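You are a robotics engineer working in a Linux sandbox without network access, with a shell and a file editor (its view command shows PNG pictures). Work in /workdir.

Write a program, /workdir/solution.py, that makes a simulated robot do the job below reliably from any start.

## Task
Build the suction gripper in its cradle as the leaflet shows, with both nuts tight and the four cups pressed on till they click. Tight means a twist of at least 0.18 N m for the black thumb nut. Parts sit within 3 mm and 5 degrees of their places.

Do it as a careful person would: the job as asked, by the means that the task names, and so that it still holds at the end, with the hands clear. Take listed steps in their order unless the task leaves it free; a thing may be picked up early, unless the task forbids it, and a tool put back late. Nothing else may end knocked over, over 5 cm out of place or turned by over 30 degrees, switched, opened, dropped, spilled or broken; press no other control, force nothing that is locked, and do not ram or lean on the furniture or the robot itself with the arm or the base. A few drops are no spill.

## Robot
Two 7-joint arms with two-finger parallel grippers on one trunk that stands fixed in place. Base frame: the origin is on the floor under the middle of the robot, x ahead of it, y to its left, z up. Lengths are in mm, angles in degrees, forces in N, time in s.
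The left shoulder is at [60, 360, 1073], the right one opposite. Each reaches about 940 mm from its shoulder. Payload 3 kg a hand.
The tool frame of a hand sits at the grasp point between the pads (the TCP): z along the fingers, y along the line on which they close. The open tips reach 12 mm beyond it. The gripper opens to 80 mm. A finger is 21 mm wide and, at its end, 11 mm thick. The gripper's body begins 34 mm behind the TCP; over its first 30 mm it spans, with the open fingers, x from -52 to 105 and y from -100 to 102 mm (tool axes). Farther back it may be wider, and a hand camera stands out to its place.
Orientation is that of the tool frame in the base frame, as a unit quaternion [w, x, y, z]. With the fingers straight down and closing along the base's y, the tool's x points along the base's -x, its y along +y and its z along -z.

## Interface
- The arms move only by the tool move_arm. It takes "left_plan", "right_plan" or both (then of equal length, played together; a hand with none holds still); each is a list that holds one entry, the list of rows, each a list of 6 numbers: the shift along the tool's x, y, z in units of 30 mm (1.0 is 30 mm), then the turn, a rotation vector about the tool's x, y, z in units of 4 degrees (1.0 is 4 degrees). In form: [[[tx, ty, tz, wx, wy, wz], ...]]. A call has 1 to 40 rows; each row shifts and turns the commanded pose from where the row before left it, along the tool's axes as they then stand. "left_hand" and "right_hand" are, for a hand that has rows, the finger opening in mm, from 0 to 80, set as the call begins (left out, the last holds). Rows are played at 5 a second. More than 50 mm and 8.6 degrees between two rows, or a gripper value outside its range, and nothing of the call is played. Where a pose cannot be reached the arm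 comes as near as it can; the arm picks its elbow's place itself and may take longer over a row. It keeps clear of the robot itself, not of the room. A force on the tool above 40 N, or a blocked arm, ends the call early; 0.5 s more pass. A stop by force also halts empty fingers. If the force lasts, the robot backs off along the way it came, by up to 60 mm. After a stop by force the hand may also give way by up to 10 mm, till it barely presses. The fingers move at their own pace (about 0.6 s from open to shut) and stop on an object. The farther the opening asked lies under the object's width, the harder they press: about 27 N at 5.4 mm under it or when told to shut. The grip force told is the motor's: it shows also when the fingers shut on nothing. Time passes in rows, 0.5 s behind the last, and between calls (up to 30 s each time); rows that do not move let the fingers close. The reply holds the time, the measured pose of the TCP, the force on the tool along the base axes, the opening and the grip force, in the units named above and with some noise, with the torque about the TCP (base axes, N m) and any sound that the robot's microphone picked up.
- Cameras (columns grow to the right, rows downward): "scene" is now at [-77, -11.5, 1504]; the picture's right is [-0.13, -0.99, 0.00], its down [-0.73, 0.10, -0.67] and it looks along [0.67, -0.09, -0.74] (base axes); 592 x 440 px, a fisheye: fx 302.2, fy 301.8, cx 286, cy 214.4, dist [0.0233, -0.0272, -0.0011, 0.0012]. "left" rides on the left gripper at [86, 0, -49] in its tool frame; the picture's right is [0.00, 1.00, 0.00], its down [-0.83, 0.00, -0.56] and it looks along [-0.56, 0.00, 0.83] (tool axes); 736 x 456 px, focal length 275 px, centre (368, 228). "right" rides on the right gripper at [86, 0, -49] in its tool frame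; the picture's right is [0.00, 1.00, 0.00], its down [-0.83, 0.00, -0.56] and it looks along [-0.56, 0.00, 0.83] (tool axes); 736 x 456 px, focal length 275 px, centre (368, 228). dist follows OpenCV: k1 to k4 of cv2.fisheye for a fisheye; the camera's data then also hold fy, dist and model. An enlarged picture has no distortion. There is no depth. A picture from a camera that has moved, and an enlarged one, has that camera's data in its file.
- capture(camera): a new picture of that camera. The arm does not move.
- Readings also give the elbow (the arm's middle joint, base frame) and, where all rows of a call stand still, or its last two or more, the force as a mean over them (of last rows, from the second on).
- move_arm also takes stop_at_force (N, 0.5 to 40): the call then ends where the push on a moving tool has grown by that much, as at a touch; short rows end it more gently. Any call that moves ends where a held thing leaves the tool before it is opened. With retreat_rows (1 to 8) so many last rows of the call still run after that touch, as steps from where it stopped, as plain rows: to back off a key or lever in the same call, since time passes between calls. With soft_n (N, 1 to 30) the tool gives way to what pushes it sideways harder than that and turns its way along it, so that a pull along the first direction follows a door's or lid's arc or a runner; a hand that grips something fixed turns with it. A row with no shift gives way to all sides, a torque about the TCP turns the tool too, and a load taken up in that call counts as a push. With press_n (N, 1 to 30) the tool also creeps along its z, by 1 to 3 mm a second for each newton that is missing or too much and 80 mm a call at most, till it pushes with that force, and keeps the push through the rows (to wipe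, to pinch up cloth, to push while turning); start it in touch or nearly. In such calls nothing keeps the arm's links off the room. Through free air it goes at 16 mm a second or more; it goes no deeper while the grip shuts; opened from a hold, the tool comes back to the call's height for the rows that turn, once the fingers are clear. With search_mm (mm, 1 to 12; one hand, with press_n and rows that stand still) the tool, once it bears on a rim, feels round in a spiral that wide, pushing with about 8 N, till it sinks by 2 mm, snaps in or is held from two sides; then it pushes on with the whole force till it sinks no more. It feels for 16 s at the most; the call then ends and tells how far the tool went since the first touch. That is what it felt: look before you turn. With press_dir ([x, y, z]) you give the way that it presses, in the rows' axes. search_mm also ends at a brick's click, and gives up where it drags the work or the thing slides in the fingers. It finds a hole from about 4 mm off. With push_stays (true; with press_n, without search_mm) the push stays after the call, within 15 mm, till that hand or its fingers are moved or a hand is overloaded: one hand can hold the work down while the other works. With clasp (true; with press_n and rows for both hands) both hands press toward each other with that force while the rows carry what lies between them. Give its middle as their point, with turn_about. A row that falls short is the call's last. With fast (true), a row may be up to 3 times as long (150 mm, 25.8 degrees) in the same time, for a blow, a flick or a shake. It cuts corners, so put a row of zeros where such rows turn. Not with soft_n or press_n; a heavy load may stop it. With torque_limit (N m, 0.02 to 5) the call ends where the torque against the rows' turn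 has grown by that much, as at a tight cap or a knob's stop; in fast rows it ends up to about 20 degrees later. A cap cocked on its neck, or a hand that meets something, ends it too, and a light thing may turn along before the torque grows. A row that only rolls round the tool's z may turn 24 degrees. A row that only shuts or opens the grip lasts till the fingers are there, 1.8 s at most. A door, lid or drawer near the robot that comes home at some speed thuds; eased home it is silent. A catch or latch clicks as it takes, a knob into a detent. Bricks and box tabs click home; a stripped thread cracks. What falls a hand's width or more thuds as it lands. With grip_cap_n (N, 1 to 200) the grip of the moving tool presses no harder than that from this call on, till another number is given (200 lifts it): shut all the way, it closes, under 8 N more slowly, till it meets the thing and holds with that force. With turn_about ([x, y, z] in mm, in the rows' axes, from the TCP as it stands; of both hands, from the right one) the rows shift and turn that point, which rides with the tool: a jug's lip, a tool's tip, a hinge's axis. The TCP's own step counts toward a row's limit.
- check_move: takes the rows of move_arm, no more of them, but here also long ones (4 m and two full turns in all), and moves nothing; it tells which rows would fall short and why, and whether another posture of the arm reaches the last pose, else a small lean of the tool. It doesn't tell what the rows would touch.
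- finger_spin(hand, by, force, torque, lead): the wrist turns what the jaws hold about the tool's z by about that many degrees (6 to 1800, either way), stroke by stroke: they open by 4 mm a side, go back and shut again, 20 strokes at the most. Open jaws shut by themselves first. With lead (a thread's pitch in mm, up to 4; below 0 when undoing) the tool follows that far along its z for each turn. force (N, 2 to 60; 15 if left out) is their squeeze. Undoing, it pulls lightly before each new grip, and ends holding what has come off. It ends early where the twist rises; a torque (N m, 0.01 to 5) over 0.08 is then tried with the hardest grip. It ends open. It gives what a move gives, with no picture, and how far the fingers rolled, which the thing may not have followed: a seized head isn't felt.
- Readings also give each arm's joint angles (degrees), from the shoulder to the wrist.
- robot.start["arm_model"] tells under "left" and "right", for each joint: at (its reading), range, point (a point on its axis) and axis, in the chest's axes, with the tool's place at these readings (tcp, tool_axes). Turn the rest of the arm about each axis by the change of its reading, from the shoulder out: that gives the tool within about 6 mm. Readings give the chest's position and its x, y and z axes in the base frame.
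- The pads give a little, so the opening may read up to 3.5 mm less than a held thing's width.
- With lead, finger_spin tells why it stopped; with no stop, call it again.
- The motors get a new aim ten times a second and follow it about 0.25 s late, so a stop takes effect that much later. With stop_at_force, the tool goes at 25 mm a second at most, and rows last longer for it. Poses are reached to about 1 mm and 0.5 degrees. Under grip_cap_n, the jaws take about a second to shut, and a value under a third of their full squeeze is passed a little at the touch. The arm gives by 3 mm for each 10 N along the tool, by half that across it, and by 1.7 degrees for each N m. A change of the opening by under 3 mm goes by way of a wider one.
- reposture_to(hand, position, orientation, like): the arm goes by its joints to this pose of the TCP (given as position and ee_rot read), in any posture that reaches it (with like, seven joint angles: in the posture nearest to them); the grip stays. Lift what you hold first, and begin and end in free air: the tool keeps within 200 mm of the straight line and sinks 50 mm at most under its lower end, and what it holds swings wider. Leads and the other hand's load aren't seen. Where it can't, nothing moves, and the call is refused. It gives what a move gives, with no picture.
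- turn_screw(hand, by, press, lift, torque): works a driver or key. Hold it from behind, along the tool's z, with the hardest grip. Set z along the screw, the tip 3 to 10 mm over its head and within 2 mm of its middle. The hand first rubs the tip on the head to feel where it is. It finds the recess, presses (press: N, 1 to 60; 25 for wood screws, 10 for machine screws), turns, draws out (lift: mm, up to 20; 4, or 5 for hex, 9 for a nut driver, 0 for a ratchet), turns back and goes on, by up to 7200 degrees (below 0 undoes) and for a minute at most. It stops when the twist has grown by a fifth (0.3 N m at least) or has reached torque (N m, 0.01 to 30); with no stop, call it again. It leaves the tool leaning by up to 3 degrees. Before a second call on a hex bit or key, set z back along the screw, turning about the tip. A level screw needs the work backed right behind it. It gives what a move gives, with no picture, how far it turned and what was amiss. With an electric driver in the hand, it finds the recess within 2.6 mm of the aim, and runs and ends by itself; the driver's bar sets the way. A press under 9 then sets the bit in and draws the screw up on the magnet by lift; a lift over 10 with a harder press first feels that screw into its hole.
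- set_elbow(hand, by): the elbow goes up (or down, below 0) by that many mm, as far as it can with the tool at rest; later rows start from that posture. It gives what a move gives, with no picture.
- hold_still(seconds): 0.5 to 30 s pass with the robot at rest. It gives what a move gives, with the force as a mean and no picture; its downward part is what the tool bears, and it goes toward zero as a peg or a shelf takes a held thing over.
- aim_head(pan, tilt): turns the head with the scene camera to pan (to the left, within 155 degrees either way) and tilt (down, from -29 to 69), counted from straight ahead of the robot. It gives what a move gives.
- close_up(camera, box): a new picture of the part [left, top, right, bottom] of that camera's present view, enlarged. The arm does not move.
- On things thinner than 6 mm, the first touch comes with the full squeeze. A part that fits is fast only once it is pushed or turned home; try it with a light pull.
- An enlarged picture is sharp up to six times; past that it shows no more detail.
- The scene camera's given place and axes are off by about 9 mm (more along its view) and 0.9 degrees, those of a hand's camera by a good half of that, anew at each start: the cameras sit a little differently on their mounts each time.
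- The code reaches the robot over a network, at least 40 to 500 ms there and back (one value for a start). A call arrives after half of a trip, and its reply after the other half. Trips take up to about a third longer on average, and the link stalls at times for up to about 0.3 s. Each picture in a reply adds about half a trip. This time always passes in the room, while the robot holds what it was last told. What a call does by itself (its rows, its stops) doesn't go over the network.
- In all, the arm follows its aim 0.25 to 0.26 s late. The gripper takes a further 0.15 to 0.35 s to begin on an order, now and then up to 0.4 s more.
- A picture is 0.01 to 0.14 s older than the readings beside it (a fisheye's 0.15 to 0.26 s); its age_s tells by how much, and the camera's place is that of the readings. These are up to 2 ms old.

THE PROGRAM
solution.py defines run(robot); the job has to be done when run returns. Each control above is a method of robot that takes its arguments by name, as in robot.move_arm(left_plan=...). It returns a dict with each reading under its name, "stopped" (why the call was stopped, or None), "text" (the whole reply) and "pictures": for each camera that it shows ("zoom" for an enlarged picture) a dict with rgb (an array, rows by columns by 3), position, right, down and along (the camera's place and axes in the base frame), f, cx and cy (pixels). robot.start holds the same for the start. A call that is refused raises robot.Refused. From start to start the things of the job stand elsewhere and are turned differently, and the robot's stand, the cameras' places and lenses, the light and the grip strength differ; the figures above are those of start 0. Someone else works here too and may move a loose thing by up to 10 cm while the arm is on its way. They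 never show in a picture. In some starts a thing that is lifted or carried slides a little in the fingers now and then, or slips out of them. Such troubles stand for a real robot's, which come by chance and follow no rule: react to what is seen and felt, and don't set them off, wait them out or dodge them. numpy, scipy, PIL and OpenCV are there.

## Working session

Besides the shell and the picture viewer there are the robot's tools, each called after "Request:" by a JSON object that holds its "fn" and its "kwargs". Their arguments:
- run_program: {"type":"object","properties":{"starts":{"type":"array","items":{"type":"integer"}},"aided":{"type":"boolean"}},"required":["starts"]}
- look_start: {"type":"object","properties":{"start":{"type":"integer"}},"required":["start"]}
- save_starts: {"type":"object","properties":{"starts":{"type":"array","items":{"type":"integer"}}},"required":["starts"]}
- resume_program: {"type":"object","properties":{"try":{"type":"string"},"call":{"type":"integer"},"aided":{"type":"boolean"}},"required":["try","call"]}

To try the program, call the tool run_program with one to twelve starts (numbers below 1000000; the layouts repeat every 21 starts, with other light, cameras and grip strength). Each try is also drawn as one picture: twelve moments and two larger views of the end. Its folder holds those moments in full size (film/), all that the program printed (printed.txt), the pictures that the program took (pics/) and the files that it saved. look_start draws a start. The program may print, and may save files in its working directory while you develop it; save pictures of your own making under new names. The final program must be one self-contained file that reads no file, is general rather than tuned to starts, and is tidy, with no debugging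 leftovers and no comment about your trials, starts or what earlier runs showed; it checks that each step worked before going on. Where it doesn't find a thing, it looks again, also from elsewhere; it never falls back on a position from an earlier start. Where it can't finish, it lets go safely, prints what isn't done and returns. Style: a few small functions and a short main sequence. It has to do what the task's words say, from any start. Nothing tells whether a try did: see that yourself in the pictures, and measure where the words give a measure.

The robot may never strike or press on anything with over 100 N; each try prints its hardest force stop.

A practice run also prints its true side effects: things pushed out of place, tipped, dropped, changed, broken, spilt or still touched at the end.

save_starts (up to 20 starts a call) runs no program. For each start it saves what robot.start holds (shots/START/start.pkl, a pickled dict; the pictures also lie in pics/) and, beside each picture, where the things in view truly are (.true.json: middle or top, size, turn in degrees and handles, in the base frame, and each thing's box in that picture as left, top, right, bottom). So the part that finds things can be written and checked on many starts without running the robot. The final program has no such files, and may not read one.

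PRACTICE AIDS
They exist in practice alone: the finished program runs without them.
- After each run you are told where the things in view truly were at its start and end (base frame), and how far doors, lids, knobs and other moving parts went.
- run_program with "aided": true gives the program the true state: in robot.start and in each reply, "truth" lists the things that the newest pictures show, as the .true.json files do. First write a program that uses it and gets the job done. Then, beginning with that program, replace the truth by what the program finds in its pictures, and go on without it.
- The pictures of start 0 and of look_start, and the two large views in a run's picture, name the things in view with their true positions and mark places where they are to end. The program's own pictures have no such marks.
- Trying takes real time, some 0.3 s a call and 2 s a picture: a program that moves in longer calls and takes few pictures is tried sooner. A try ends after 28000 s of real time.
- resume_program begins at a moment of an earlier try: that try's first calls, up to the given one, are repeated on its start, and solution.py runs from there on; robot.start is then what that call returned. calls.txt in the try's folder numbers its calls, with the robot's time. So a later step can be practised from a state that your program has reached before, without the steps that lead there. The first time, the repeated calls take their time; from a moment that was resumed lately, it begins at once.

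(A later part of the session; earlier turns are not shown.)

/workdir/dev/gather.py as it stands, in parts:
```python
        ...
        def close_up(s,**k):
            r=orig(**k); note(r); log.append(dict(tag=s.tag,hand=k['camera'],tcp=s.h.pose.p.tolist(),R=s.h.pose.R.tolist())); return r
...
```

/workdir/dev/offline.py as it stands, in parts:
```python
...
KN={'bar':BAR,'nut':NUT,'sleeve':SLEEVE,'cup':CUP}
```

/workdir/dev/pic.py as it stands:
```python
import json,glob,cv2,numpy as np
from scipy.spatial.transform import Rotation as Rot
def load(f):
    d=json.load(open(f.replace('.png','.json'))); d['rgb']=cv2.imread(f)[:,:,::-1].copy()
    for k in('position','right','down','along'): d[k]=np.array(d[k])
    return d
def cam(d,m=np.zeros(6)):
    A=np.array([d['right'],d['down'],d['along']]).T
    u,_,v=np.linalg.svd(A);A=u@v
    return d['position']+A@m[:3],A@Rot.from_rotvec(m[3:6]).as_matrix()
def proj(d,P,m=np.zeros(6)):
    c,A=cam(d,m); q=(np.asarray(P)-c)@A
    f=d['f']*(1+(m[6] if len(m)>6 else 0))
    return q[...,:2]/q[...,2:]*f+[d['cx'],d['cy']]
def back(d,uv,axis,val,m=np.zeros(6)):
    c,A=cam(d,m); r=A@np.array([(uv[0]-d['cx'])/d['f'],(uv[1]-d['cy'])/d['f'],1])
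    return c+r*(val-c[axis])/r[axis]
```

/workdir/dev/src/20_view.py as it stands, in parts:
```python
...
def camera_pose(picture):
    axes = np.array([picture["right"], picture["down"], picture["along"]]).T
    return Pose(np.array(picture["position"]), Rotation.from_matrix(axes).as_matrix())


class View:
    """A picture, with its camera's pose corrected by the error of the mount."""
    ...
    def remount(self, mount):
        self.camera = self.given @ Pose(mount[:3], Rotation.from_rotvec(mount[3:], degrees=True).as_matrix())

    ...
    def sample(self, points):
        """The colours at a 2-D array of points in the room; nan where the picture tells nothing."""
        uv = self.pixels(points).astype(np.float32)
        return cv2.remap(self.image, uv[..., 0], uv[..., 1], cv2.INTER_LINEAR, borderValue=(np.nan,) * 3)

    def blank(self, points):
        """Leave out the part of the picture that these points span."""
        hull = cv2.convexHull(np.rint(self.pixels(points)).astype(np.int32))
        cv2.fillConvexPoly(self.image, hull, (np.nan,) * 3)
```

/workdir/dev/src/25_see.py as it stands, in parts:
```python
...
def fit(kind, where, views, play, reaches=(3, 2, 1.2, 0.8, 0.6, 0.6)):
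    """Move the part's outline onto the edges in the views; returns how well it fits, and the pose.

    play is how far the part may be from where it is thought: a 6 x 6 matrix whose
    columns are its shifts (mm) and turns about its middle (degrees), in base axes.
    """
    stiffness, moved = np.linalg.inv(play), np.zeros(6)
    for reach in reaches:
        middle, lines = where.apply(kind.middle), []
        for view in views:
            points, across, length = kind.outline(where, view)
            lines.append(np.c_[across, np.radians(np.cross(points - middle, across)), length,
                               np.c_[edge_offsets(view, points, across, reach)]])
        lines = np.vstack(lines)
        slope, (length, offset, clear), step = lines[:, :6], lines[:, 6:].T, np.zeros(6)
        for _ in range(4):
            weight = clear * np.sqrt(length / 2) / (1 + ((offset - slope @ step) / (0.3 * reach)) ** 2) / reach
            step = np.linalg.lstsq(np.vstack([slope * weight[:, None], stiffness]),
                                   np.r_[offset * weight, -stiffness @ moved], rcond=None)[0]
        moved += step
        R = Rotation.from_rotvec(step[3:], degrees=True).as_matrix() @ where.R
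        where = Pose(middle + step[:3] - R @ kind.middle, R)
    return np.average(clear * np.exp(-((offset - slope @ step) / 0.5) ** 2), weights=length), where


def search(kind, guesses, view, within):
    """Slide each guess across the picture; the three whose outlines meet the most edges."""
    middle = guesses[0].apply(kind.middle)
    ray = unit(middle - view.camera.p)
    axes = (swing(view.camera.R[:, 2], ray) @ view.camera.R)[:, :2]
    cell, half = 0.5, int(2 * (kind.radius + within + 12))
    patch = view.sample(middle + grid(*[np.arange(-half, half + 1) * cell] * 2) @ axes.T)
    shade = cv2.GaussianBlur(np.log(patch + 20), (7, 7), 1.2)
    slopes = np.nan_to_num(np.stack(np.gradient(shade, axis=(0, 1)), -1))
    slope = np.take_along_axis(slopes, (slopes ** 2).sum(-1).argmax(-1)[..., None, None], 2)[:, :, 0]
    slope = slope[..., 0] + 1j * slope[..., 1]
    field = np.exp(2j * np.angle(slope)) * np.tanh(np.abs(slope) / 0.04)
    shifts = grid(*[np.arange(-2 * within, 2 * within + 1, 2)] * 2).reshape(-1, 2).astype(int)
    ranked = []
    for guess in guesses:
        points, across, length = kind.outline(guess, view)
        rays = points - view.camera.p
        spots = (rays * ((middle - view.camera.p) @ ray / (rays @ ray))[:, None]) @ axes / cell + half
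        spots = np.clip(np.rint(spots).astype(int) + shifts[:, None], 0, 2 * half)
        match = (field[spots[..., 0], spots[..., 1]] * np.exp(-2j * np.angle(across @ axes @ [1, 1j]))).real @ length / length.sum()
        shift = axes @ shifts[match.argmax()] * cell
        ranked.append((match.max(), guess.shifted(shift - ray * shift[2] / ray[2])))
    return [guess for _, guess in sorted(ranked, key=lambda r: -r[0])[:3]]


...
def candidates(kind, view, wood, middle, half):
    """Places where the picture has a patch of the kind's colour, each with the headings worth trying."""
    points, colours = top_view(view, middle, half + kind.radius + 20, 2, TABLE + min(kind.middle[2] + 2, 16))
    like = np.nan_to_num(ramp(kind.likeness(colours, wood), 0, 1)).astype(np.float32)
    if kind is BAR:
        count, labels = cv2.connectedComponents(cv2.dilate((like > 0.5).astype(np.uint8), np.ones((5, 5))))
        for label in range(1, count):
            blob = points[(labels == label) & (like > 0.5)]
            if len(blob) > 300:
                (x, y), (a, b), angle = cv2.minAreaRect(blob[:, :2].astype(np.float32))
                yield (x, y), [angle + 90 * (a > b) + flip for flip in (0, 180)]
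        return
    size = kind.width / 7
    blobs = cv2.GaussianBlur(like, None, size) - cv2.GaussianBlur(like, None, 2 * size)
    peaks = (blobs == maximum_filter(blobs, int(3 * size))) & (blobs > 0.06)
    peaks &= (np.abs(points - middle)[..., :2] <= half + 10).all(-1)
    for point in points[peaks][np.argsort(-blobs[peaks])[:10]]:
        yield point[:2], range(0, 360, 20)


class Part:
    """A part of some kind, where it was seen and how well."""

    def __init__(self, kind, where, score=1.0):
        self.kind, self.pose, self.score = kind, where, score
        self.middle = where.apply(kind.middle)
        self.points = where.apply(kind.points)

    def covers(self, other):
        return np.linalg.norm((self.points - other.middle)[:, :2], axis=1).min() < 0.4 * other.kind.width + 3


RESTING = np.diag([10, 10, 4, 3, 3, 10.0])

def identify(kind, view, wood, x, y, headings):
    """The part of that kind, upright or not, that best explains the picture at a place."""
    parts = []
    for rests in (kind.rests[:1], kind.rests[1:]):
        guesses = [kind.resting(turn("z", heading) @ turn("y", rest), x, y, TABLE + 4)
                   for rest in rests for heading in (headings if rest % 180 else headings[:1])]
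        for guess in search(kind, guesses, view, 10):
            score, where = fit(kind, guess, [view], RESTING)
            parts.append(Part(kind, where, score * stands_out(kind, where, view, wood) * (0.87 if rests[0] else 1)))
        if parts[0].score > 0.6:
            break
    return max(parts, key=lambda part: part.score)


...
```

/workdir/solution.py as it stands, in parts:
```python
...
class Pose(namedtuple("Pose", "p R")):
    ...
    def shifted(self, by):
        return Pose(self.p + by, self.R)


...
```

View /tmp/a.png

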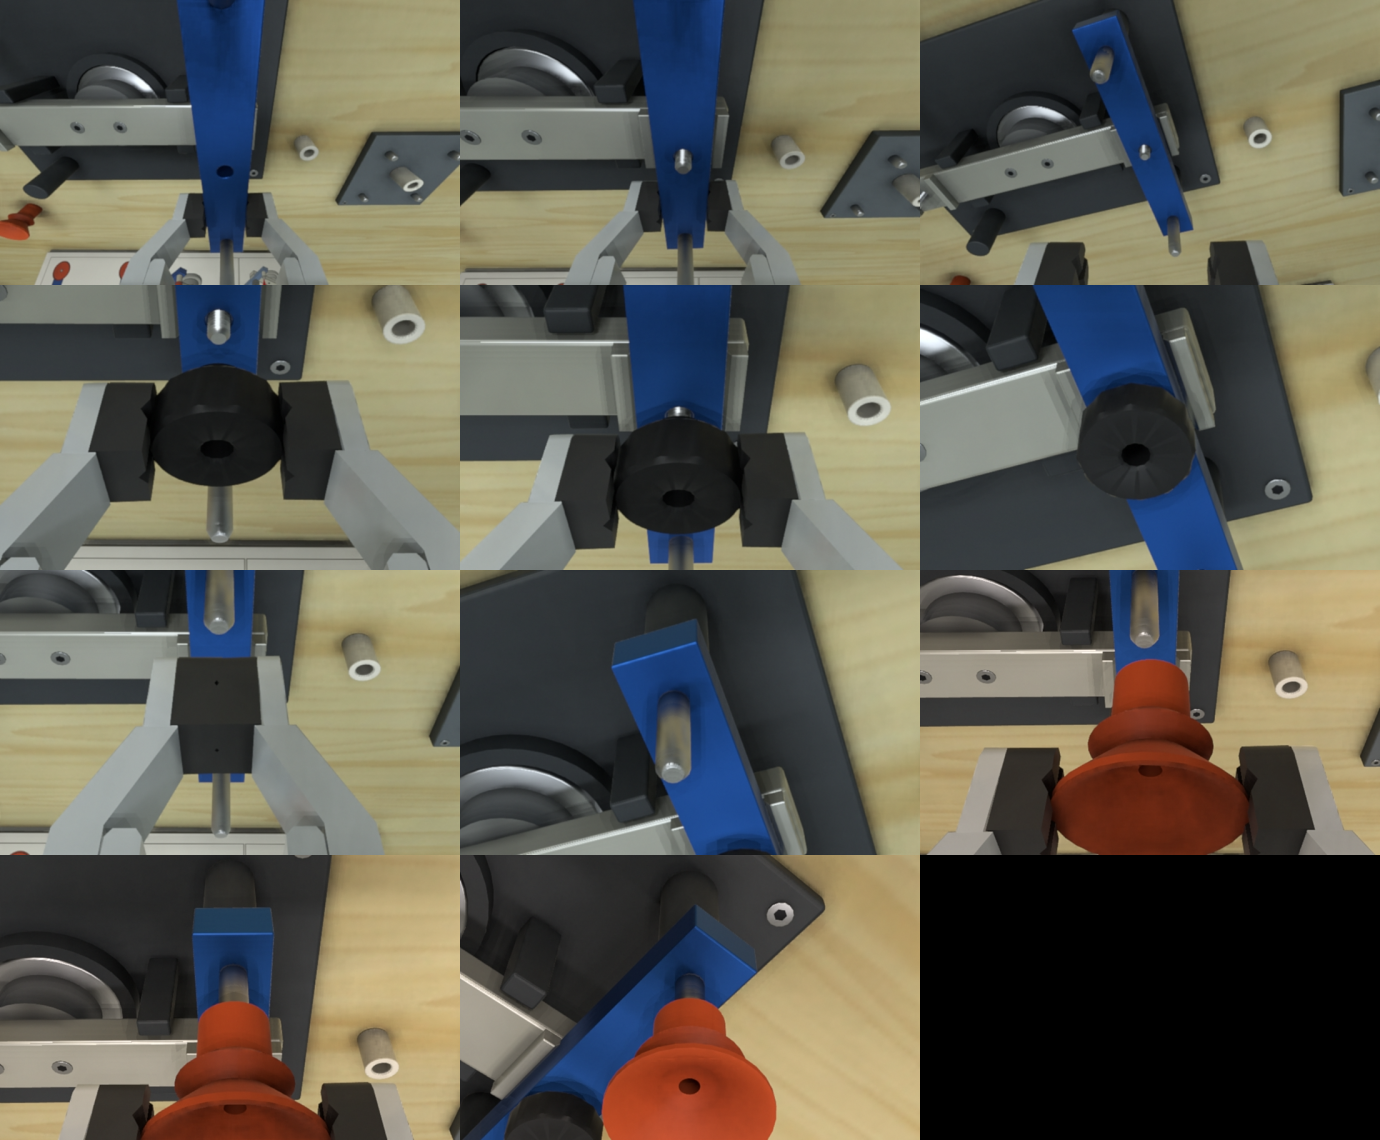

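```bash
cd /workdir && cp -r dev/src dev/src_v0 && cat > dev/src/10_base.py <<'EOF'
"""Build the suction gripper in its cradle: bars, thumb nuts, sleeves, cups.

The hand cameras are calibrated on the cradle's screws. Parts are found by colour and
measured by fitting their outlines. Each one is taken with a grip that keeps the hand
clear of everything else, measured again in the fingers and felt onto its pin. A part
that lies over, or that no hand can bring to its place in one go, is first stood on bare wood.
"""
from collections import namedtuple
from itertools import product

import cv2
import numpy as np
from scipy.linalg import block_diag
from scipy.ndimage import distance_transform_edt, maximum_filter
from scipy.optimize import least_squares
from scipy.spatial.transform import Rotation

TABLE = 740.0                       # height of the bench top
UP = np.array([0.0, 0.0, 1.0])
DOWN = np.diag([-1.0, 1.0, -1.0])   # fingers straight down, camera toward the robot


class Failed(Exception):
    """A step did not work."""


# ---------------------------------------------------------------- geometry

def rotation(vector):
    return Rotation.from_rotvec(vector, degrees=True).as_matrix()


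def turn(axis, degrees):
    return rotation(np.multiply.outer(degrees, np.eye(3)["xyz".index(axis)]))


def unit(v):
    return v / np.maximum(np.linalg.norm(v, axis=-1, keepdims=True), 1e-9)


def swing(a, b):
    """The rotation vector of the shortest turn from the direction a to b."""
    axis = np.cross(a, b)
    return unit(axis) * np.degrees(np.arctan2(np.linalg.norm(axis), a @ b))


def bearing(v):
    return np.degrees(np.arctan2(v[..., 1], v[..., 0]))


def tilt(direction):
    return np.degrees(np.arccos(np.clip(direction[..., 2], -1, 1)))


def ramp(value, low, high):
    return np.clip((value - low) / (high - low), 0, 1)


def grid(*axes):
    return np.stack(np.meshgrid(*axes, indexing="ij"), -1).astype(float)


def slab(*ranges):
    """Points, at most 7 mm apart, that fill a box."""
    return grid(*(np.linspace(a, b, int(np.ceil((b - a) / 7)) + 1) for a, b in ranges)).reshape(-1, 3)


def column(x, y, radius, low, high):
    """The corners of an upright post."""
    a = np.linspace(0, 2 * np.pi, 12, endpoint=False)
    return np.vstack([np.c_[x + radius * np.cos(a), y + radius * np.sin(a), z + 0 * a] for z in (low, high)])


def line(a, b, spacing):
    """Points along a line, and the stretch that each stands for."""
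    count = int(np.linalg.norm(b - a) / spacing) + 1
    return a + np.outer((np.arange(count) + 0.5) / count, b - a), np.tile((b - a) / count, (count, 1))


class Pose(namedtuple("Pose", "p R")):
    """A place and axes, or a row of them; a @ b chains two poses."""

    def __matmul__(self, other):
        return Pose(self.p + (self.R @ other.p[..., None])[..., 0], self.R @ other.R)

    def inverse(self):
        return Pose(-self.R.T @ self.p, self.R.T)

    def apply(self, points):
        return np.asarray(points, float) @ self.R.T + self.p

    def spread(self, points):
        """The points, as they lie at each of a row of poses."""
        return points @ self.R.swapaxes(1, 2) + self.p[:, None]

    def pick(self, index):
        return Pose(self.p[index], self.R[index])

    def raised(self, by):
        return Pose(self.p + np.multiply.outer(by, UP), self.R)


def pose(x, y, z, yaw=0.0):
    return Pose(np.array([x, y, z], float), turn("z", yaw))
EOF
cat > dev/src/15_parts.py <<'EOF'


# ---------------------------------------------------------------- the parts

class Lathe:
    """A solid of revolution about z, from its outer and inner (radius, height) profiles."""

    def __init__(self, outer, inner, holes=(), x=0.0):
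        self.outer, self.inner, self.centre = np.array(outer, float), np.array(inner, float), np.array([x, 0, 0])
        self.rings = [*outer, *holes]

    def contains(self, points):
        r, z = np.hypot(points[..., 0] - self.centre[0], points[..., 1]), points[..., 2]
        outer = np.interp(z, self.outer[:, 1], self.outer[:, 0], left=0, right=0)
        return (r < outer - 0.25) & (r > np.interp(z, self.inner[:, 1], self.inner[:, 0]) + 0.1)

    def edges(self, eye):
        """Points on the rings and on the outline of the walls, with the stretch that each stands for."""
        eye = eye - self.centre
        for r, z in self.rings:
            a = np.linspace(0, 2 * np.pi, int(16 + 2 * r), endpoint=False)
            yield (np.c_[r * np.cos(a), r * np.sin(a), z + 0 * a] + self.centre,
                   np.c_[-np.sin(a), np.cos(a), 0 * a] * max(r * a[1], 1.5))
        for (r0, z0), (r1, z1) in zip(self.outer, self.outer[1:]):
            c = (r0 + (r1 - r0) / (z1 - z0) * (eye[2] - z0)) / (np.hypot(eye[0], eye[1]) + 1e-9)
            for a in np.arctan2(eye[1], eye[0]) + np.arccos(c) * np.array([-1, 1]) if abs(c) < 1 else ():
                ends = np.array([[r * np.cos(a), r * np.sin(a), z] for r, z in ((r0, z0), (r1, z1))])
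                yield line(*(ends + self.centre), 1.5)


class Block:
    """A box that stands on the origin."""

    def __init__(self, *size):
        self.half = np.array(size) / 2

    def contains(self, points):
        return (np.abs(points - self.half * UP) < self.half - 0.2).all(-1)

    def edges(self, eye):
        corners = (grid(*[(-1, 1)] * 3).reshape(-1, 3) + UP) * self.half
        for i, k in product(range(8), (1, 2, 4)):
            if not i & k:
                yield line(corners[i], corners[i + k], 4)


# Where the pads take a part, how wide it is there, and how far they may lean when it goes onto its pin.
Grip = namedtuple("Grip", "pose width lean")


class Kind:
    """A kind of part, with its origin in the middle of its underside.

    colour: a measure of red, green and blue, relative to the bench's, and the range in which it tells the part
    rests: the tilts at which it can lie; symmetry: the turn about its axis after which it is the same
    seats: its places in the cradle; entry: how far the pin stands above such a place
    """

    def __init__(self, name, pieces, colour, rests, symmetry, grips, seats, entry):
        self.name, self.pieces, self.colour, self.rests = name, pieces, colour, rests
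        self.grips, self.width, self.seats, self.entry = grips, grips[0].width, seats, entry
        self.spins = Pose(np.zeros(3), turn("z", np.arange(0, 360, symmetry)))
        self.hulls = [np.vstack([points for points, _ in piece.edges(1e4 * UP)]) for piece in pieces]
        self.points = np.vstack(self.hulls)
        self.middle = self.points[:, 2].max() / 2 * UP
        self.radius = np.linalg.norm(self.points - self.middle, axis=1).max()

    def crosses(self, points, rays, steps):
        """Whether the ray from each point passes through the part, in the part's axes."""
        sight = points[:, None] + rays[:, None] * steps[:, None]
        return np.any([piece.contains(sight).any(1) for piece in self.pieces], 0)

    def outline(self, where, view):
        """The edge points that the camera sees, the directions across them and their lengths."""
        eye = where.inverse().apply(view.camera.p)
        points, stretches = map(np.vstack, zip(*(e for piece in self.pieces for e in piece.edges(eye))))
        rays = unit(eye - points)
        across = np.cross(rays, stretches)
        length = np.linalg.norm(across, axis=1)
        seen = ~self.crosses(points, rays, np.geomspace(0.6, 40, 30)) & (length > 0.3)
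        return where.apply(points[seen]), unit(across[seen]) @ where.R.T, length[seen]

    def likeness(self, colours, wood):
        """How much these colours are the part's: 0 and 1 are the ends of the telling range."""
        measure, low, high = self.colour
        return (measure(*np.moveaxis((colours + 3) / wood, -1, 0)) - low) / (high - low)

    def resting(self, R, x, y, floor):
        """The part turned by R, with its middle over x, y and its lowest point on the floor."""
        place = (np.array([x, y, 0]) - R @ self.middle) * (1, 1, 0)
        return Pose(place, R).raised(floor - (R[..., 2, :] @ self.points.T).min(-1))


class Part:
    """A part of some kind, where it was seen and how well."""

    def __init__(self, kind, where, score=1.0):
        self.kind, self.pose, self.score = kind, where, score
        self.middle, self.points, self.tilt = where.apply(kind.middle), where.apply(kind.points), tilt(where.R[:, 2])

    def covers(self, other):
        return np.linalg.norm((self.points - other.middle)[:, :2], axis=1).min() < 0.4 * other.kind.width + 3


# The cradle with the beam, from its middle on the bench.
PLATE = np.array([84.0, 115.0, 8.0])
SCREWS = np.array([(x, y, 8.9) for x in (-74.5, 74.5) for y in (-104.5, 104.5)] + [(0, -13, 44.6), (0, 13, 44.6)])
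STUDS = [(0, -78), (0, 78)]
STEMS = [(x, y) for x in (-60, 60) for _, y in STUDS]
FIXTURES = ([slab((-15, 15), (-97, 97), (33, 49)), column(0, 0, 38, 8, 16), column(0, 0, 22, 8, 35)]
            + [column(x, y, 9, 8, 44) for x, y in STEMS] + [column(x, y, 4, 44, 64) for x, y in STUDS]
            + [slab((-24, 24), (y - 7, y + 7), (8, 42)) for y in (-47, 47)])

BAR = Kind("cup bar",
           pieces=[Block(150, 22, 12), Lathe([(4, 11.9), (4, 12)], [(5, 0)])]
           + [Lathe([(4, 12), (4, 38), (2.6, 40)], [(-1, 0)], x=x) for x in (-60, 60)],
           colour=(lambda r, g, b: np.log(b / r), 0.8, 1.15), rests=(0, 90), symmetry=180,
           grips=[Grip(pose(32, 0, 15), 22, 10)] + [Grip(pose(60, 0, 30, yaw), 8, -1) for yaw in (-90, 90)],
           seats=[(*xy, 44) for xy in STUDS], entry=19)
NUT = Kind("thumb nut",
           pieces=[Lathe([(7.5, 0), (7.5, 6), (13.85, 6.1), (13.85, 17)], [(3.3, 0)], [(3.3, 0), (3.3, 17)])],
           colour=(lambda r, g, b: -np.log(np.maximum(r, b * 0.7)), 0.55, 1.3), rests=(0, 45, 90, 180), symmetry=15,
           grips=[Grip(pose(0, 0, 17), 27, 0)], seats=[(*xy, 56) for xy in STUDS], entry=7)
SLEEVE = Kind("sleeve",
              pieces=[Lathe([(8, 0), (8, 18)], [(4.5, 0)], [(4.5, 0), (4.5, 18)])],
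              colour=(lambda r, g, b: 0.45 - np.abs(np.log(b / r) - 0.45) + np.log(np.minimum(r / 0.8, 1)), 0.05, 0.25),
              rests=(0, 90), symmetry=15,
              grips=[Grip(pose(0, 0, 15), 16, 20)], seats=[(*xy, 56) for xy in STEMS], entry=28)
CUP = Kind("cup",
           pieces=[Lathe([(9, 0), (9, 12.5), (13.5, 17), (10, 21.2), (19, 30.5), (19, 31.5)],
                         [(4, 0), (4, 10), (2.5, 22), (17, 31.5)], [(4, 0), (2.5, 22)])],
           colour=(lambda r, g, b: np.log(r / g), 0.35, 0.65), rests=(0, 70, 180), symmetry=15,
           grips=[Grip(pose(0, 0, 27), 38, 20)], seats=[(*xy, 74) for xy in STEMS], entry=10)
KINDS = (BAR, NUT, SLEEVE, CUP)     # in the leaflet's order
EOF
python3 - <<'EOF'
p='/workdir/dev/src/20_view.py'; s=open(p).read()
s=s.replace("Pose(mount[:3], Rotation.from_rotvec(mount[3:], degrees=True).as_matrix())","Pose(mount[:3], rotation(mount[3:]))")
open(p,'w').write(s)
p='/workdir/dev/src/25_see.py'; s=open(p).read()
s=s.replace("R = Rotation.from_rotvec(step[3:], degrees=True).as_matrix() @ where.R","R = rotation(step[3:]) @ where.R")
s=s.replace("axes = (swing(view.camera.R[:, 2], ray) @ view.camera.R)[:, :2]","axes = (rotation(swing(view.camera.R[:, 2], ray)) @ view.camera.R)[:, :2]")
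s=s.replace("guess.shifted(shift - ray * shift[2] / ray[2])","Pose(guess.p + shift - ray * shift[2] / ray[2], guess.R)")
s=s.replace("angle + 90 * (a > b) + flip","angle + 90 * (a < b) + flip")
s=s.replace('turn("z", heading) @ turn("y", rest)','turn("z", heading) @ turn("x", rest)')
i=s.index('class Part:'); j=s.index('RESTING =')
s=s[:i]+s[j:]
open(p,'w').write(s)
EOF
cat > dev/src/28_bench.py <<'EOF'


# ---------------------------------------------------------------- the bench

class Bench:
    """What is known of the bench: the cradle, the bare wood, the loose parts and the mounted ones."""
    CELL = 2
    SPOTS = grid(np.arange(300, 1200, CELL), np.arange(-800, 800, CELL), [TABLE])[:, :, 0]

    def __init__(self):
        self.cradle, self.loose, self.mounted = None, [], []
        self.bare = np.zeros(self.SPOTS.shape[:2], bool)

    def cells(self, points):
        index = np.rint((points - self.SPOTS[0, 0])[..., :2] / self.CELL).astype(int)
        return tuple(np.moveaxis(np.clip(index, 0, np.subtract(self.bare.shape, 1)), -1, 0))

    def note_wood(self, view, wood):
        r, g, b = np.moveaxis(cv2.blur(view.sample(self.SPOTS), (2, 2)) / wood + 0.01, -1, 0)
        self.bare |= (np.abs(np.log(b / r)) < 0.15) & (np.abs(np.log(r / g)) < 0.07) & (r > 0.5)

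    def hulls(self, parts):
        return ([self.cradle.apply(hull) for hull in FIXTURES]
                + [part.pose.apply(hull) for part in parts for hull in part.kind.hulls])

    def hide(self, view, but=None):
        """Leave what has been built out of a picture."""
        for hull in self.hulls(part for part in self.mounted if part is not but):
            view.blank(hull)

    def within(self, point):
        """Whether a point is in the part of the bench where things are laid out."""
        x, y, _ = self.cradle.inverse().apply(point)
        return -240 < x < 255 and abs(y) < 640

    def ground(self, but=None):
        """The height of all that stands on the bench; behind the parts, what isn't wood counts as a steep slope."""
        heights = np.zeros(self.bare.shape, np.float32)
        if self.cradle is not None:
            behind = self.cradle.inverse().apply(self.SPOTS)[..., 0] > 245
            heights += np.minimum(2 * self.CELL * distance_transform_edt(behind & ~self.bare), 280)
            hulls = self.hulls(part for part in self.loose + self.mounted if part is not but)
            for hull in sorted(hulls + [self.cradle.apply(grid((-1, 1), (-1, 1), [1]).reshape(-1, 3) * PLATE)],
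                               key=lambda hull: hull[:, 2].max()):
                corners = cv2.convexHull(np.column_stack(self.cells(hull)[::-1]).astype(np.int32))
                cv2.fillConvexPoly(heights, corners, float(hull[:, 2].max() - TABLE))
        return Ground(self, heights + TABLE)


class Ground:
    """Heights on the bench, with all things widened by a small and by a generous margin."""

    def __init__(self, bench, heights):
        self.bench = bench
        self.maps = [cv2.dilate(heights, cv2.getStructuringElement(cv2.MORPH_ELLIPSE, (n, n))) for n in (3, 11)]
        self.room = bench.CELL * distance_transform_edt(bench.bare & (heights <= TABLE))

    def clearance(self, points):
        """How far each set of points stays above everything, for both margins."""
        cells = self.bench.cells(points)
        return [(points[..., 2] - heights[cells]).min(-1) for heights in self.maps]
EOF
cat > dev/src/30_hand.py <<'EOF'


# ---------------------------------------------------------------- the arms

PAD = np.array([10.5, 0, 12])       # half of a pad, in the tool's axes
FINGER = np.vstack([slab((-10.5, 10.5), (0, 11), (-12, 12)), slab((-10.5, 10.5), (5, 25), (-34, -27))])
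PALM = np.vstack([slab((-20, 20), (-103, 103), (-34, -34)), slab((-32, 32), (-103, 103), (-48, -48)),
                  slab((-52, -28), (-16, 16), (-39, -39)), slab((32, 100), (-16, 16), (-48, -48)),
                  slab((116, 116), (-16, 16), (-71, -71))])
GAP = 18                            # how much wider than a part the fingers open
STILL = [0.0] * 6


def fingers(opening):
    return [(FINGER + (0, opening / 2, 0)) * (1, side, 1) for side in (-1, 1)]


class Hand:
    """One arm with its gripper and camera."""
    STRETCH = 715.0                 # shoulder to wrist, nearly straight

    def __init__(self, robot, bench, name):
        self.robot, self.bench, self.name = robot, bench, name
        self.side = 1 if name == "left" else -1
        self.shoulder = np.array(robot.start["chest position"]) + robot.start["arm_model"][name]["point"][0]
        self.reply = robot.start
        self.camera = self.pose.inverse() @ camera_pose(robot.start["pictures"][name])
        self.mount, self.cradle, self.wood = np.zeros(6), None, None
        self.load, self.parked, self.clicked = None, False, False

    def reading(self, what):
        return self.reply[f"{self.name}_{what}"]

    @property
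    def pose(self):
        w, x, y, z = self.reading("ee_rot")
        return Pose(np.array(self.reading("position")), Rotation.from_quat([x, y, z, w]).as_matrix())

    def roll(self, p, R):
        """The tool's turn about the vertical, from the middle of the wrist's range."""
        yaw = np.degrees(np.arctan2(-R[..., 1, 0] - R[..., 0, 1], R[..., 1, 1] - R[..., 0, 0]))
        return (yaw - bearing(p - self.shoulder) + 45 * self.side + 180) % 360 - 180

    def slack(self, p, R):
        """How far the arm is from being stretched out at these tool poses."""
        z = R[..., 2]
        arm = p - 207 * z - self.shoulder
        along = (arm * z).sum(-1)
        across = np.linalg.norm(arm - along[..., None] * z, axis=-1)
        return self.STRETCH - np.hypot(along, across - 88)

    def effort(self, tools, opening, ground):
        """How awkward each of a row of tool poses is; inf where the arm can't take it or the hand would touch."""
        z, out = tools.R[..., 2], unit((tools.p - self.shoulder) * (1, 1, 0))
        outward, sideways = (np.degrees(np.arcsin((z * way).sum(-1))) for way in (out, np.cross(UP, out)))
        slack, roll, lean = self.slack(*tools), np.abs(self.roll(*tools)), tilt(-z)
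        able = (slack > 3) & (lean < 52) & (roll + np.abs(sideways) < 155) & (outward < np.maximum(5, 55 - 0.18 * slack))
        effort = np.where(able, lean + roll / 20 + 15 * ramp(slack, 25, 0), np.inf)
        near, wide = ground.clearance(tools.pick(able).spread(np.vstack([*fingers(opening), PALM])))
        effort[able] += np.where(near > 1, 25 * (wide < 1), np.inf)
        return effort

    def between(self, start, goal, step):
        """The poses on the way to a goal, which keep the wrist within its range."""
        ends = [np.r_[q.p, swing(-UP, q.R[:, 2]), self.roll(*q) + bearing(q.p - self.shoulder) - 45 * self.side]
                for q in (start, goal)]
        change = ends[1] - ends[0]
        way = np.linspace(*ends, int(max(np.linalg.norm(change[:3]) / step, np.linalg.norm(change[3:]) / 7)) + 2)
        return Pose(way[:, :3], rotation(way[:, 3:6]) @ turn("z", way[:, 6]) @ DOWN)

    def call(self, control, **arguments):
        """Use a control of the robot; returns why it was stopped, or None."""
        self.reply, self.parked = control(**arguments), False
        self.clicked |= "snap" in self.reply["text"]
        if self.load and abs(self.reading("opening") - self.load.width) > 5:
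            kind, self.load = self.load.kind, None
            raise Failed(f"the {kind.name} has left the fingers")
        return self.reply["stopped"]

    def play(self, rows, opening=None, **options):
        if opening is not None:
            options[f"{self.name}_hand"] = float(opening)
        for first in range(0, len(rows), 40):
            if self.call(self.robot.move_arm, **{f"{self.name}_plan": [rows[first:first + 40]]}, **options):
                break
        return self.reply["stopped"]

    def rows(self, path, step):
        rows = []
        for start, goal in zip([self.pose, *path], path):
            way = self.between(start, goal, step)
            for i in range(len(way.p) - 1):
                row = way.pick(i).inverse() @ way.pick(i + 1)
                rows.append([*(row.p / 30).tolist(), *(Rotation.from_matrix(row.R).as_rotvec(degrees=True) / 4).tolist()])
            rows.append(STILL)
        return rows + [STILL]

    def move(self, *path, step=35, **options):
        stopped = self.play(self.rows(path, step), **options)
        if stopped:
            raise Failed(f"the {self.name} arm was {stopped}")

    def feel(self, goal, step, force):
        """Move until the goal or a touch; returns whether something was touched."""
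        return bool(self.play(self.rows([goal], step), stop_at_force=force))

    def travel(self, goal, **options):
        """Go up, across and down to the goal, high enough for the hand and its load to clear everything."""
        ends = [q.raised(TABLE - q.p[2]) for q in (self.pose, goal)]
        load = [self.load.held.apply(self.load.kind.points)] if self.load else []
        points = self.between(*ends, 8).spread(np.vstack([*fingers(self.reading("opening")), *fingers(80), PALM, *load]))
        height = 15 + max(-self.bench.ground().clearance(points)[1].min(), TABLE + 45 - points[..., 2].min())
        rise, fall = (end.raised(height) for end in ends)
        self.move(*[rise] * int(rise.p[2] > self.pose.p[2]), *[fall] * int(fall.p[2] > goal.p[2]), goal, **options)

    def park(self):
        if not self.parked:
            self.travel(Pose(np.array([400, 420 * self.side, TABLE + 300]), DOWN))
        self.parked = True

    def picture(self, target, span):
        """An enlarged picture that shows at least span mm around the target."""
        x, y, depth = (self.pose @ self.camera).inverse().apply(target)
        half = np.clip(275 * span / depth / 2, 38, 228) * np.array([736 / 456, 1])
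        middle = np.clip(np.array([x, y]) * 275 / depth + (368, 228), half, (736, 456) - half)
        box = [int(round(v)) for v in (*(middle - half), *(middle + half))]
        picture = self.robot.close_up(camera=self.name, box=box)["pictures"]["zoom"]
        axes = camera_pose(picture).R
        view = View(picture, Pose(self.pose.p + axes @ self.camera.R.T @ self.camera.p, axes), self.mount)
        for finger in () if self.load else fingers(self.reading("opening") - 3) + fingers(self.reading("opening") + 3):
            view.blank(self.pose.apply(finger * (1.15, 1, 1) + UP))
        return view

    def viewpoint(self, target, distance, around, lean):
        """A tool pose that aims the camera at the target, leaning out as far as the reach demands."""
        out = bearing(target - self.shoulder)
        for extra in range(0, 41, 4):
            R = turn("z", out) @ turn("y", -extra) @ turn("z", -around * self.side) @ turn("y", lean) @ DOWN
            eye, along = R @ self.camera.p, R @ self.camera.R[:, 2]
            p = target - eye - along * max(distance, (target[2] - eye[2] - TABLE - 135) / along[2])
            if self.slack(p, R) > 15:
                break
        return Pose(p, R)

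    def look(self, target, span, distance, around=0, lean=0):
        self.travel(self.viewpoint(target, distance, around, lean), opening=80)
        return self.picture(target, span)
EOF
cat > dev/src/40_plan.py <<'EOF'


# ---------------------------------------------------------------- planning

# A way to take a part: the tool's pose, the part's pose in the tool, and whether it can go onto its pin so.
Hold = namedtuple("Hold", "effort kind tool held width direct")
# What to do with a part: the target is a seat's pose, or the x, y of a bare spot if there is no seat.
Plan = namedtuple("Plan", "effort hand part hold seat target")


def easiest(options):
    return min((option for option in options if option and option.effort < np.inf),
               key=lambda option: option.effort, default=None)


def holds(hand, part, ground):
    """The easiest way to take the part, for each grip and each lean of the fingers against its axis."""
    kind, floor = part.kind, part.points[:, 2].min()
    for grip, lean in product(kind.grips, range(-180, 180, 10)):
        if abs(abs(lean) - part.tilt) > 52:
            continue
        R = turn("y", lean) @ DOWN
        grasp = grip.pose @ Pose(UP * (np.abs(R[2]) @ PAD - PAD[2]), R)
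        tools = part.pose @ kind.spins @ grasp
        rise = np.maximum(floor + 2.9 - tools.spread(np.vstack(fingers(grip.width + GAP)))[..., 2].min(1), 0)
        inside = -rise[:, None] * tools.R[:, 2] * (1, 0, 1)
        tools = tools.raised(rise)
        effort = hand.effort(tools, grip.width + GAP, ground) + np.where((np.abs(inside) <= 0.85 * PAD).all(1), 0, np.inf)
        best = effort.argmin()
        if effort[best] < np.inf:
            held = Pose(inside[best], np.eye(3)) @ grasp.inverse()
            yield Hold(effort[best], kind, tools.pick(best), held, grip.width, abs(lean) <= grip.lean and part.tilt < 15)


def onto_seat(hand, hold, seat, ground):
    """The effort of bringing a held part to its seat, and the part's pose there."""
    targets = seat @ hold.kind.spins
    effort = hand.effort(targets @ hold.held.inverse(), hold.width + GAP, ground)
    return effort.min(), Pose(seat.p, targets.R[effort.argmin()])


def onto_spot(hand, hold, spot, ground):
    """The effort of standing a held part on a spot, and its pose there.

    It may be left leaning so little that it rights itself; one that was upside down is laid on its side.
    """
    heading, lean = grid(np.arange(0, 360, 15), np.arange(-50, 51, 10)).reshape(-1, 2).T
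    R = turn("z", heading) @ turn("y", lean) @ DOWN @ hold.held.R
    left = tilt(R[..., 2])
    wanted = left < (23 if tilt((hold.tool @ hold.held).R[:, 2]) < 130 else 112)
    if not wanted.any():
        return np.inf, None
    targets = hold.kind.resting(R[wanted], *spot, TABLE)
    room = ground.room[ground.bench.cells(targets.spread(hold.kind.points[::5]))].min(1)
    effort = hand.effort(targets @ hold.held.inverse(), hold.width + GAP, ground)
    effort += 3 * left[wanted] + np.where(room > 15, 0, np.inf)
    return effort.min(), targets.pick(effort.argmin())


def direct_plan(hand, part, seats, ground):
    """The easiest way for this hand to take the part straight to one of the seats, or None."""
    return easiest(Plan(hold.effort + onto_seat(hand, hold, hand.cradle @ pose(*seat), ground)[0], hand, part, hold, seat, None)
                   for hold in holds(hand, part, ground) if hold.direct for seat in seats)


def bare_spots(near, ground):
    """Spots of bare wood, the near and roomy ones first."""
    spots, room = Bench.SPOTS[::10, ::10].reshape(-1, 3), ground.room[::10, ::10].ravel()
    spots, room = spots[room > 34], room[room > 34]
    return spots[np.argsort(np.linalg.norm(spots - near, axis=1) - 6 * np.minimum(room, 60)), :2]


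def relay_plan(hand, hands, part, seats, ground):
    """The easiest way for this hand to stand the part where some hand can take it on, or None."""
    kind, ways = part.kind, list(holds(hand, part, ground))
    for spot in bare_spots(part.middle, ground) if ways else ():
        there = Part(kind, pose(*spot, TABLE, bearing(part.pose.R[:, 0])))
        takers = [other for other in hands if other.slack(there.middle, DOWN) > 10]
        if hand.slack(there.middle, DOWN) > -40 and any(direct_plan(other, there, seats, ground) for other in takers):
            plan = easiest(Plan(hold.effort + onto_spot(hand, hold, spot, ground)[0], hand, part, hold, None, spot)
                           for hold in ways)
            if plan:
                return plan
    return None


def best_plan(bench, hands, parts, seats):
    """The easiest way to bring one of the parts to a seat, or else nearer to one; or None."""
    grounds = [(part, bench.ground(but=part)) for part in parts]
    return (easiest(direct_plan(hand, part, seats, ground) for part, ground in grounds for hand in hands)
            or easiest(relay_plan(hand, hands, part, seats, ground) for part, ground in grounds for hand in hands))
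EOF
python3 - <<'EOF'
import json
d=json.load(open('/workdir/shots/7/pics/000_right.true.json')); print(type(d), list(d.keys()) if isinstance(d,dict) else '')
print([ (t['name'],t['centre'],t['yaw'],t['tilt']) for t in d['things'] if t['tilt']])
EOF
```

```text
<class 'dict'> ['time_s', 'things']
[('orange suction cup', [860.0, -410.0, 753.0], 87.0, 70)]
```

```bash
cd /workdir && python3 - <<'EOF'
p='dev/src/40_plan.py'; s=open(p).read()
i=s.index('def best_plan')
s=s[:i]+'''def best_plan(takers, hands, parts, seats):
    """The easiest way for one of the takers to bring one of the parts to a seat, or else nearer to one; or None."""
    tries = [(hand, part, hand.bench.ground(but=part)) for part in parts for hand in takers]
    return (easiest(direct_plan(hand, part, seats, ground) for hand, part, ground in tries)
            or easiest(relay_plan(hand, hands, part, seats, ground) for hand, part, ground in tries))
'''
s=s.replace('''# What to do with a part: the target is a seat's pose, or the x, y of a bare spot if there is no seat.
Plan = namedtuple("Plan", "effort hand part hold seat target")''','''# What to do with a part: it goes to a seat, or else to a bare spot.
Plan = namedtuple("Plan", "effort hand part hold seat spot")''')
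open(p,'w').write(s)
p='dev/src/28_bench.py'; s=open(p).read()
s=s.replace("self.cradle, self.loose, self.mounted = None, [], []","self.cradle, self.loose, self.mounted, self.bumps = None, [], [], []")
s=s.replace('''            hulls = self.hulls(part for part in self.loose + self.mounted if part is not but)
            for hull in sorted(hulls + [self.cradle.apply(grid((-1, 1), (-1, 1), [1]).reshape(-1, 3) * PLATE)],
                               key=lambda hull: hull[:, 2].max()):''','''            plate = self.cradle.apply(grid((-1, 1), (-1, 1), [1]).reshape(-1, 3) * PLATE)
            hulls = self.hulls(part for part in self.loose + self.mounted if part is not but)
            for hull in sorted([plate, *hulls, *self.bumps], key=lambda hull: hull[:, 2].max()):''')
open(p,'w').write(s)
EOF
cat > dev/plantest.py <<'EOF'
exec(open('/workdir/dev/offline.py').read())
class Rob: pass
def layout(s):
    T={}
    for f in glob.glob(f'/workdir/shots/{s}/pics/*.true.json'):
        for t in json.load(open(f))['things']: T[(t['name'],tuple(t['centre']))]=t
    return list(T.values())
def setup(s,lying=None):
    r=Rob(); r.start=pickle.load(open(f'/workdir/shots/{s}/start.pkl','rb'))
    T=layout(s); b=Bench()
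    beam=[t for t in T if 'beam' in t['name']]
    c=beam[0]['centre'] if beam else {0:(714,-129),18:(714,12)}[s]
    b.cradle=pose(c[0],c[1],TABLE)
    l=b.cradle.inverse().apply(b.SPOTS); x,y=l[...,0],l[...,1]
    b.bare=(b.SPOTS[...,0]>520)&(abs(y)<650)&(x<450)&~((abs(x)<88)&(abs(y)<119))&~((x>260)&(abs(y)<220))&~((abs(x-85)<52)&(abs(y-260)<52))&~((abs(x-72)<64)&(abs(y+285)<64))
    for t in T:
        n=t['name'].split()[-1]
        if n in KN:
            k=KN[n]; tl=t['tilt'] if t['tilt']>15 else 0
            R=turn('z',t['yaw']+90*(k is BAR) if lying is None or not tl else lying)@turn('x',tl)
            b.loose.append(Part(k,k.resting(R,*t['centre'][:2],t['foot_top_z'][0])))
    hands=[Hand(r,b,n) for n in('left','right')]
    for h in hands: h.cradle=b.cradle
    return b,hands
def lean(R): return tilt(-R[:,2])
def sim(s,lying=None):
    b,hands=setup(s,lying); out=[]; t0=time.time()
    for k in KINDS:
        seats=list(k.seats); n=0
        while seats and n<10:
            n+=1
            p=best_plan(hands,hands,[q for q in b.loose if q.kind is k],seats)
            if not p: out.append(f'NOPLAN {k.name} {[(q.middle-b.cradle.p).round() for q in b.loose if q.kind is k]}'); break
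            g=b.ground(but=p.part); b.loose.remove(p.part)
            if p.seat:
                seats.remove(p.seat); b.mounted.append(Part(k,b.cradle@pose(*p.seat))); out.append(f'{k.name.split()[-1][0]}{p.hand.name[0].upper()}{lean(p.hold.tool.R):.0f}')
            else:
                e,t=onto_spot(p.hand,p.hold,p.spot,g)
                b.loose.append(Part(k,pose(*p.spot,TABLE,bearing(t.R[:,0]))))
                out.append(f'[{k.name.split()[-1][0]}{p.hand.name[0].upper()}{lean(p.hold.tool.R):.0f}>{lean((t@p.hold.held.inverse()).R):.0f}/{tilt(t.R[:,2]):.0f} @{p.spot[0]:.0f},{p.spot[1]:.0f}]')
    print(s,'%.0fs'%(time.time()-t0),' '.join(out),flush=True)
if __name__=='__main__':
    for s in map(int,sys.argv[1:]): sim(s)
EOF
export OMP_NUM_THREADS=1; (python3 dev/plantest.py 0 1 2 3 4 5 6 7 8 9 > /tmp/p1 2>&1 & python3 dev/plantest.py 10 11 12 13 14 15 16 17 18 19 > /tmp/p2 2>&1; wait); cat /tmp/p1 /tmp/p2
```

```text
0 11s bR10 bL10 nL0 nR0 sR0 sL0 sR0 [sR30>30/0 @680,60] sR0 cR0 cR0 cR20 NOPLAN cup [array([  -5., -207.,   -2.])]
1 12s bL10 bL10 nL0 [nR0>0/0 @600,-200] nL0 sL0 sL0 sL10 sL0 cR0 cR10 cR20 [cR20>20/0 @680,-100] cL0
2 10s bL10 bR0 nR0 nR0 sL0 sL0 sL0 sR10 cR0 cR0 cL0 cR10
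3 11s bL10 [bL10>10/0 @840,380] bL10 nR0 nL0 sL0 sR0 sL0 NOPLAN sleeve [array([-109.,   81.,    5.])] cR0 cL0 cR0 [cR30>30/0 @800,-160] cR20
4 10s bL10 bL10 nR0 nL0 sL0 sL0 sL0 [sL10>10/0 @820,180] sL20 cR0 cR0 cR10 cR20
5 12s bR10 bL10 nL0 nR0 sL0 sL0 sL10 [sL40>40/0 @640,160] sR0 cR0 cR0 cR20 [cR30>30/0 @840,-440] cR20
6 12s bL10 bL10 nL0 nR0 sL0 sL0 NOPLAN sleeve [array([ 98., 120.,   5.]), array([-72.,  99.,  17.])] cR0 cR0 cR10 [cR0>0/0 @660,-140] cL0
7 11s bL10 bR10 nL0 nR0 sR0 sL0 sL20 [sL30>30/0 @680,80] sR0 cR0 cR0 [cR30>30/0 @820,-540] cR0 NOPLAN cup [array([ 146., -281.,   -2.])]
8 11s bL10 bR10 nL0 [nR30>30/0 @820,-480] nR0 sL0 sL0 sL10 sR20 cR0 cR0 cR0 cR10
9 9s bL10 bL10 nR0 [nL10>10/0 @840,380] nL0 sL0 sL0 sL0 sL20 cR0 cR0 cR0 cR20
10 10s bL10 bR10 nL0 nR0 sL0 sL0 sL0 [sL30>30/0 @840,380] sL20 cR0 cR0 cR0 [cR30>30/0 @840,-400] cR20
11 10s bL10 bL10 nR0 [nR10>10/0 @820,-220] nR0 sL0 sL0 sR0 sL20 cR0 cR0 cR0 cR20
12 11s bL10 bR10 nR0 nL0 sL0 sR0 sL0 sR20 cL0 cR0 [cR30>30/0 @780,-80] cR0 [cR50>50/0 @840,-340] cR10
13 9s bR10 bL0 nL0 nR0 sL0 sL0 sR0 NOPLAN sleeve [array([199., 177.,   9.])] cR0 cR0 cR0 cR10
14 10s bL10 bR10 nL0 nR0 sL0 sL0 sL0 [sL30>30/0 @680,200] sL20 cR0 cR0 cR10 cR20
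15 10s bL10 bR10 nR0 nL0 sL0 sL0 sL0 sL20 cR0 cR0 cR0 [cR30>30/0 @800,-160] cR20
16 10s bL10 bL10 nL0 nL0 sL0 sL0 sL0 sL20 cR0 cL0 cL0 cR20
17 10s bL10 bL10 nL0 nL0 sL0 sR0 sL0 NOPLAN sleeve [array([232., 339.,   9.])] cR0 cL0 cR0 cR20
18 12s bL10 [bR0>0/0 @660,-180] bR10 nR0 nL0 sR0 sL0 sL0 sL20 cR0 cR0 cR20 [cR30>30/0 @840,-400] cR20
19 10s bR10 bL0 nR0 nL0 sL0 sL0 sL0 sL0 cL0 cL20 cR20 [cR40>40/0 @780,-80] cR0
```

```bash
cd /workdir && python3 - <<'EOF'
p='dev/src/30_hand.py'; s=open(p).read()
s=s.replace("effort = np.where(able, lean + roll / 20 + 15 * ramp(slack, 25, 0), np.inf)","effort = np.where(able, lean + roll / 20 + 10 * ramp(slack, 25, 0), np.inf)")
s=s.replace("25 * (wide < 1)","12 * (wide < 1)")
open(p,'w').write(s)
EOF
cat > /tmp/d.py <<'EOF'
__name__='x'
exec(open('/workdir/dev/plantest.py').read())
for s,k,pos in[(0,CUP,(-5,-207)),(3,SLEEVE,(-109,81)),(13,SLEEVE,(199,177)),(17,SLEEVE,(232,339))]:
    b,hands=setup(s)
    part=min(b.loose,key=lambda q:np.linalg.norm((q.middle-b.cradle.p)[:2]-pos)); g=b.ground(but=part)
    h=hands[0] if k is SLEEVE else hands[1]
    print(s,part.middle,part.tilt,h.shoulder)
    for hold in holds(h,part,g): print('  ',round(hold.effort),lean(hold.tool.R).round(),hold.held.p,tilt(hold.held.R[:,2]).round(),onto_spot(h,hold,(600,300*h.side),g)[0])
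    if part.tilt<5:
        for l in(20,30,40,45,50):
            R=turn('z',bearing(part.middle-h.shoulder)+180)@turn('y',l)@DOWN; p=part.middle+9*UP
            print('   ',l,h.slack(p,R).round(1),h.roll(p,R),g.clearance(Pose(p[None],R[None]).spread(np.vstack([*fingers(34),PALM]))))
EOF
python3 /tmp/d.py
```

```text
0 [ 709.   -336.    737.81] 70.0 [  60.  -359.9 1073. ]
3 [605.  93. 745.] 89.99999999999999 [  59.9  360.  1072.9]
13 [913. 118. 749.] 0.0 [  60.  360. 1073.]
    20 -33.5 -135.0 [array([3.13]), array([3.13])]
    30 -14.4 -135.0 [array([2.36]), array([2.36])]
    40 -3.5 -135.0 [array([2.06]), array([2.06])]
    45 -1.3 -135.0 [array([2.09]), array([2.09])]
    50 -1.3 -135.0 [array([2.24]), array([2.24])]
17 [946. 422. 749.] 0.0 [  60.  360. 1073.]
    20 -34.9 -135.00000000000003 [array([3.13]), array([3.13])]
    30 -15.9 -135.00000000000003 [array([2.36]), array([2.36])]
    40 -4.9 -135.00000000000003 [array([2.06]), array([2.06])]
    45 -2.7 -135.00000000000003 [array([2.09]), array([2.09])]
    50 -2.7 -135.00000000000003 [array([2.24]), array([2.24])]
```

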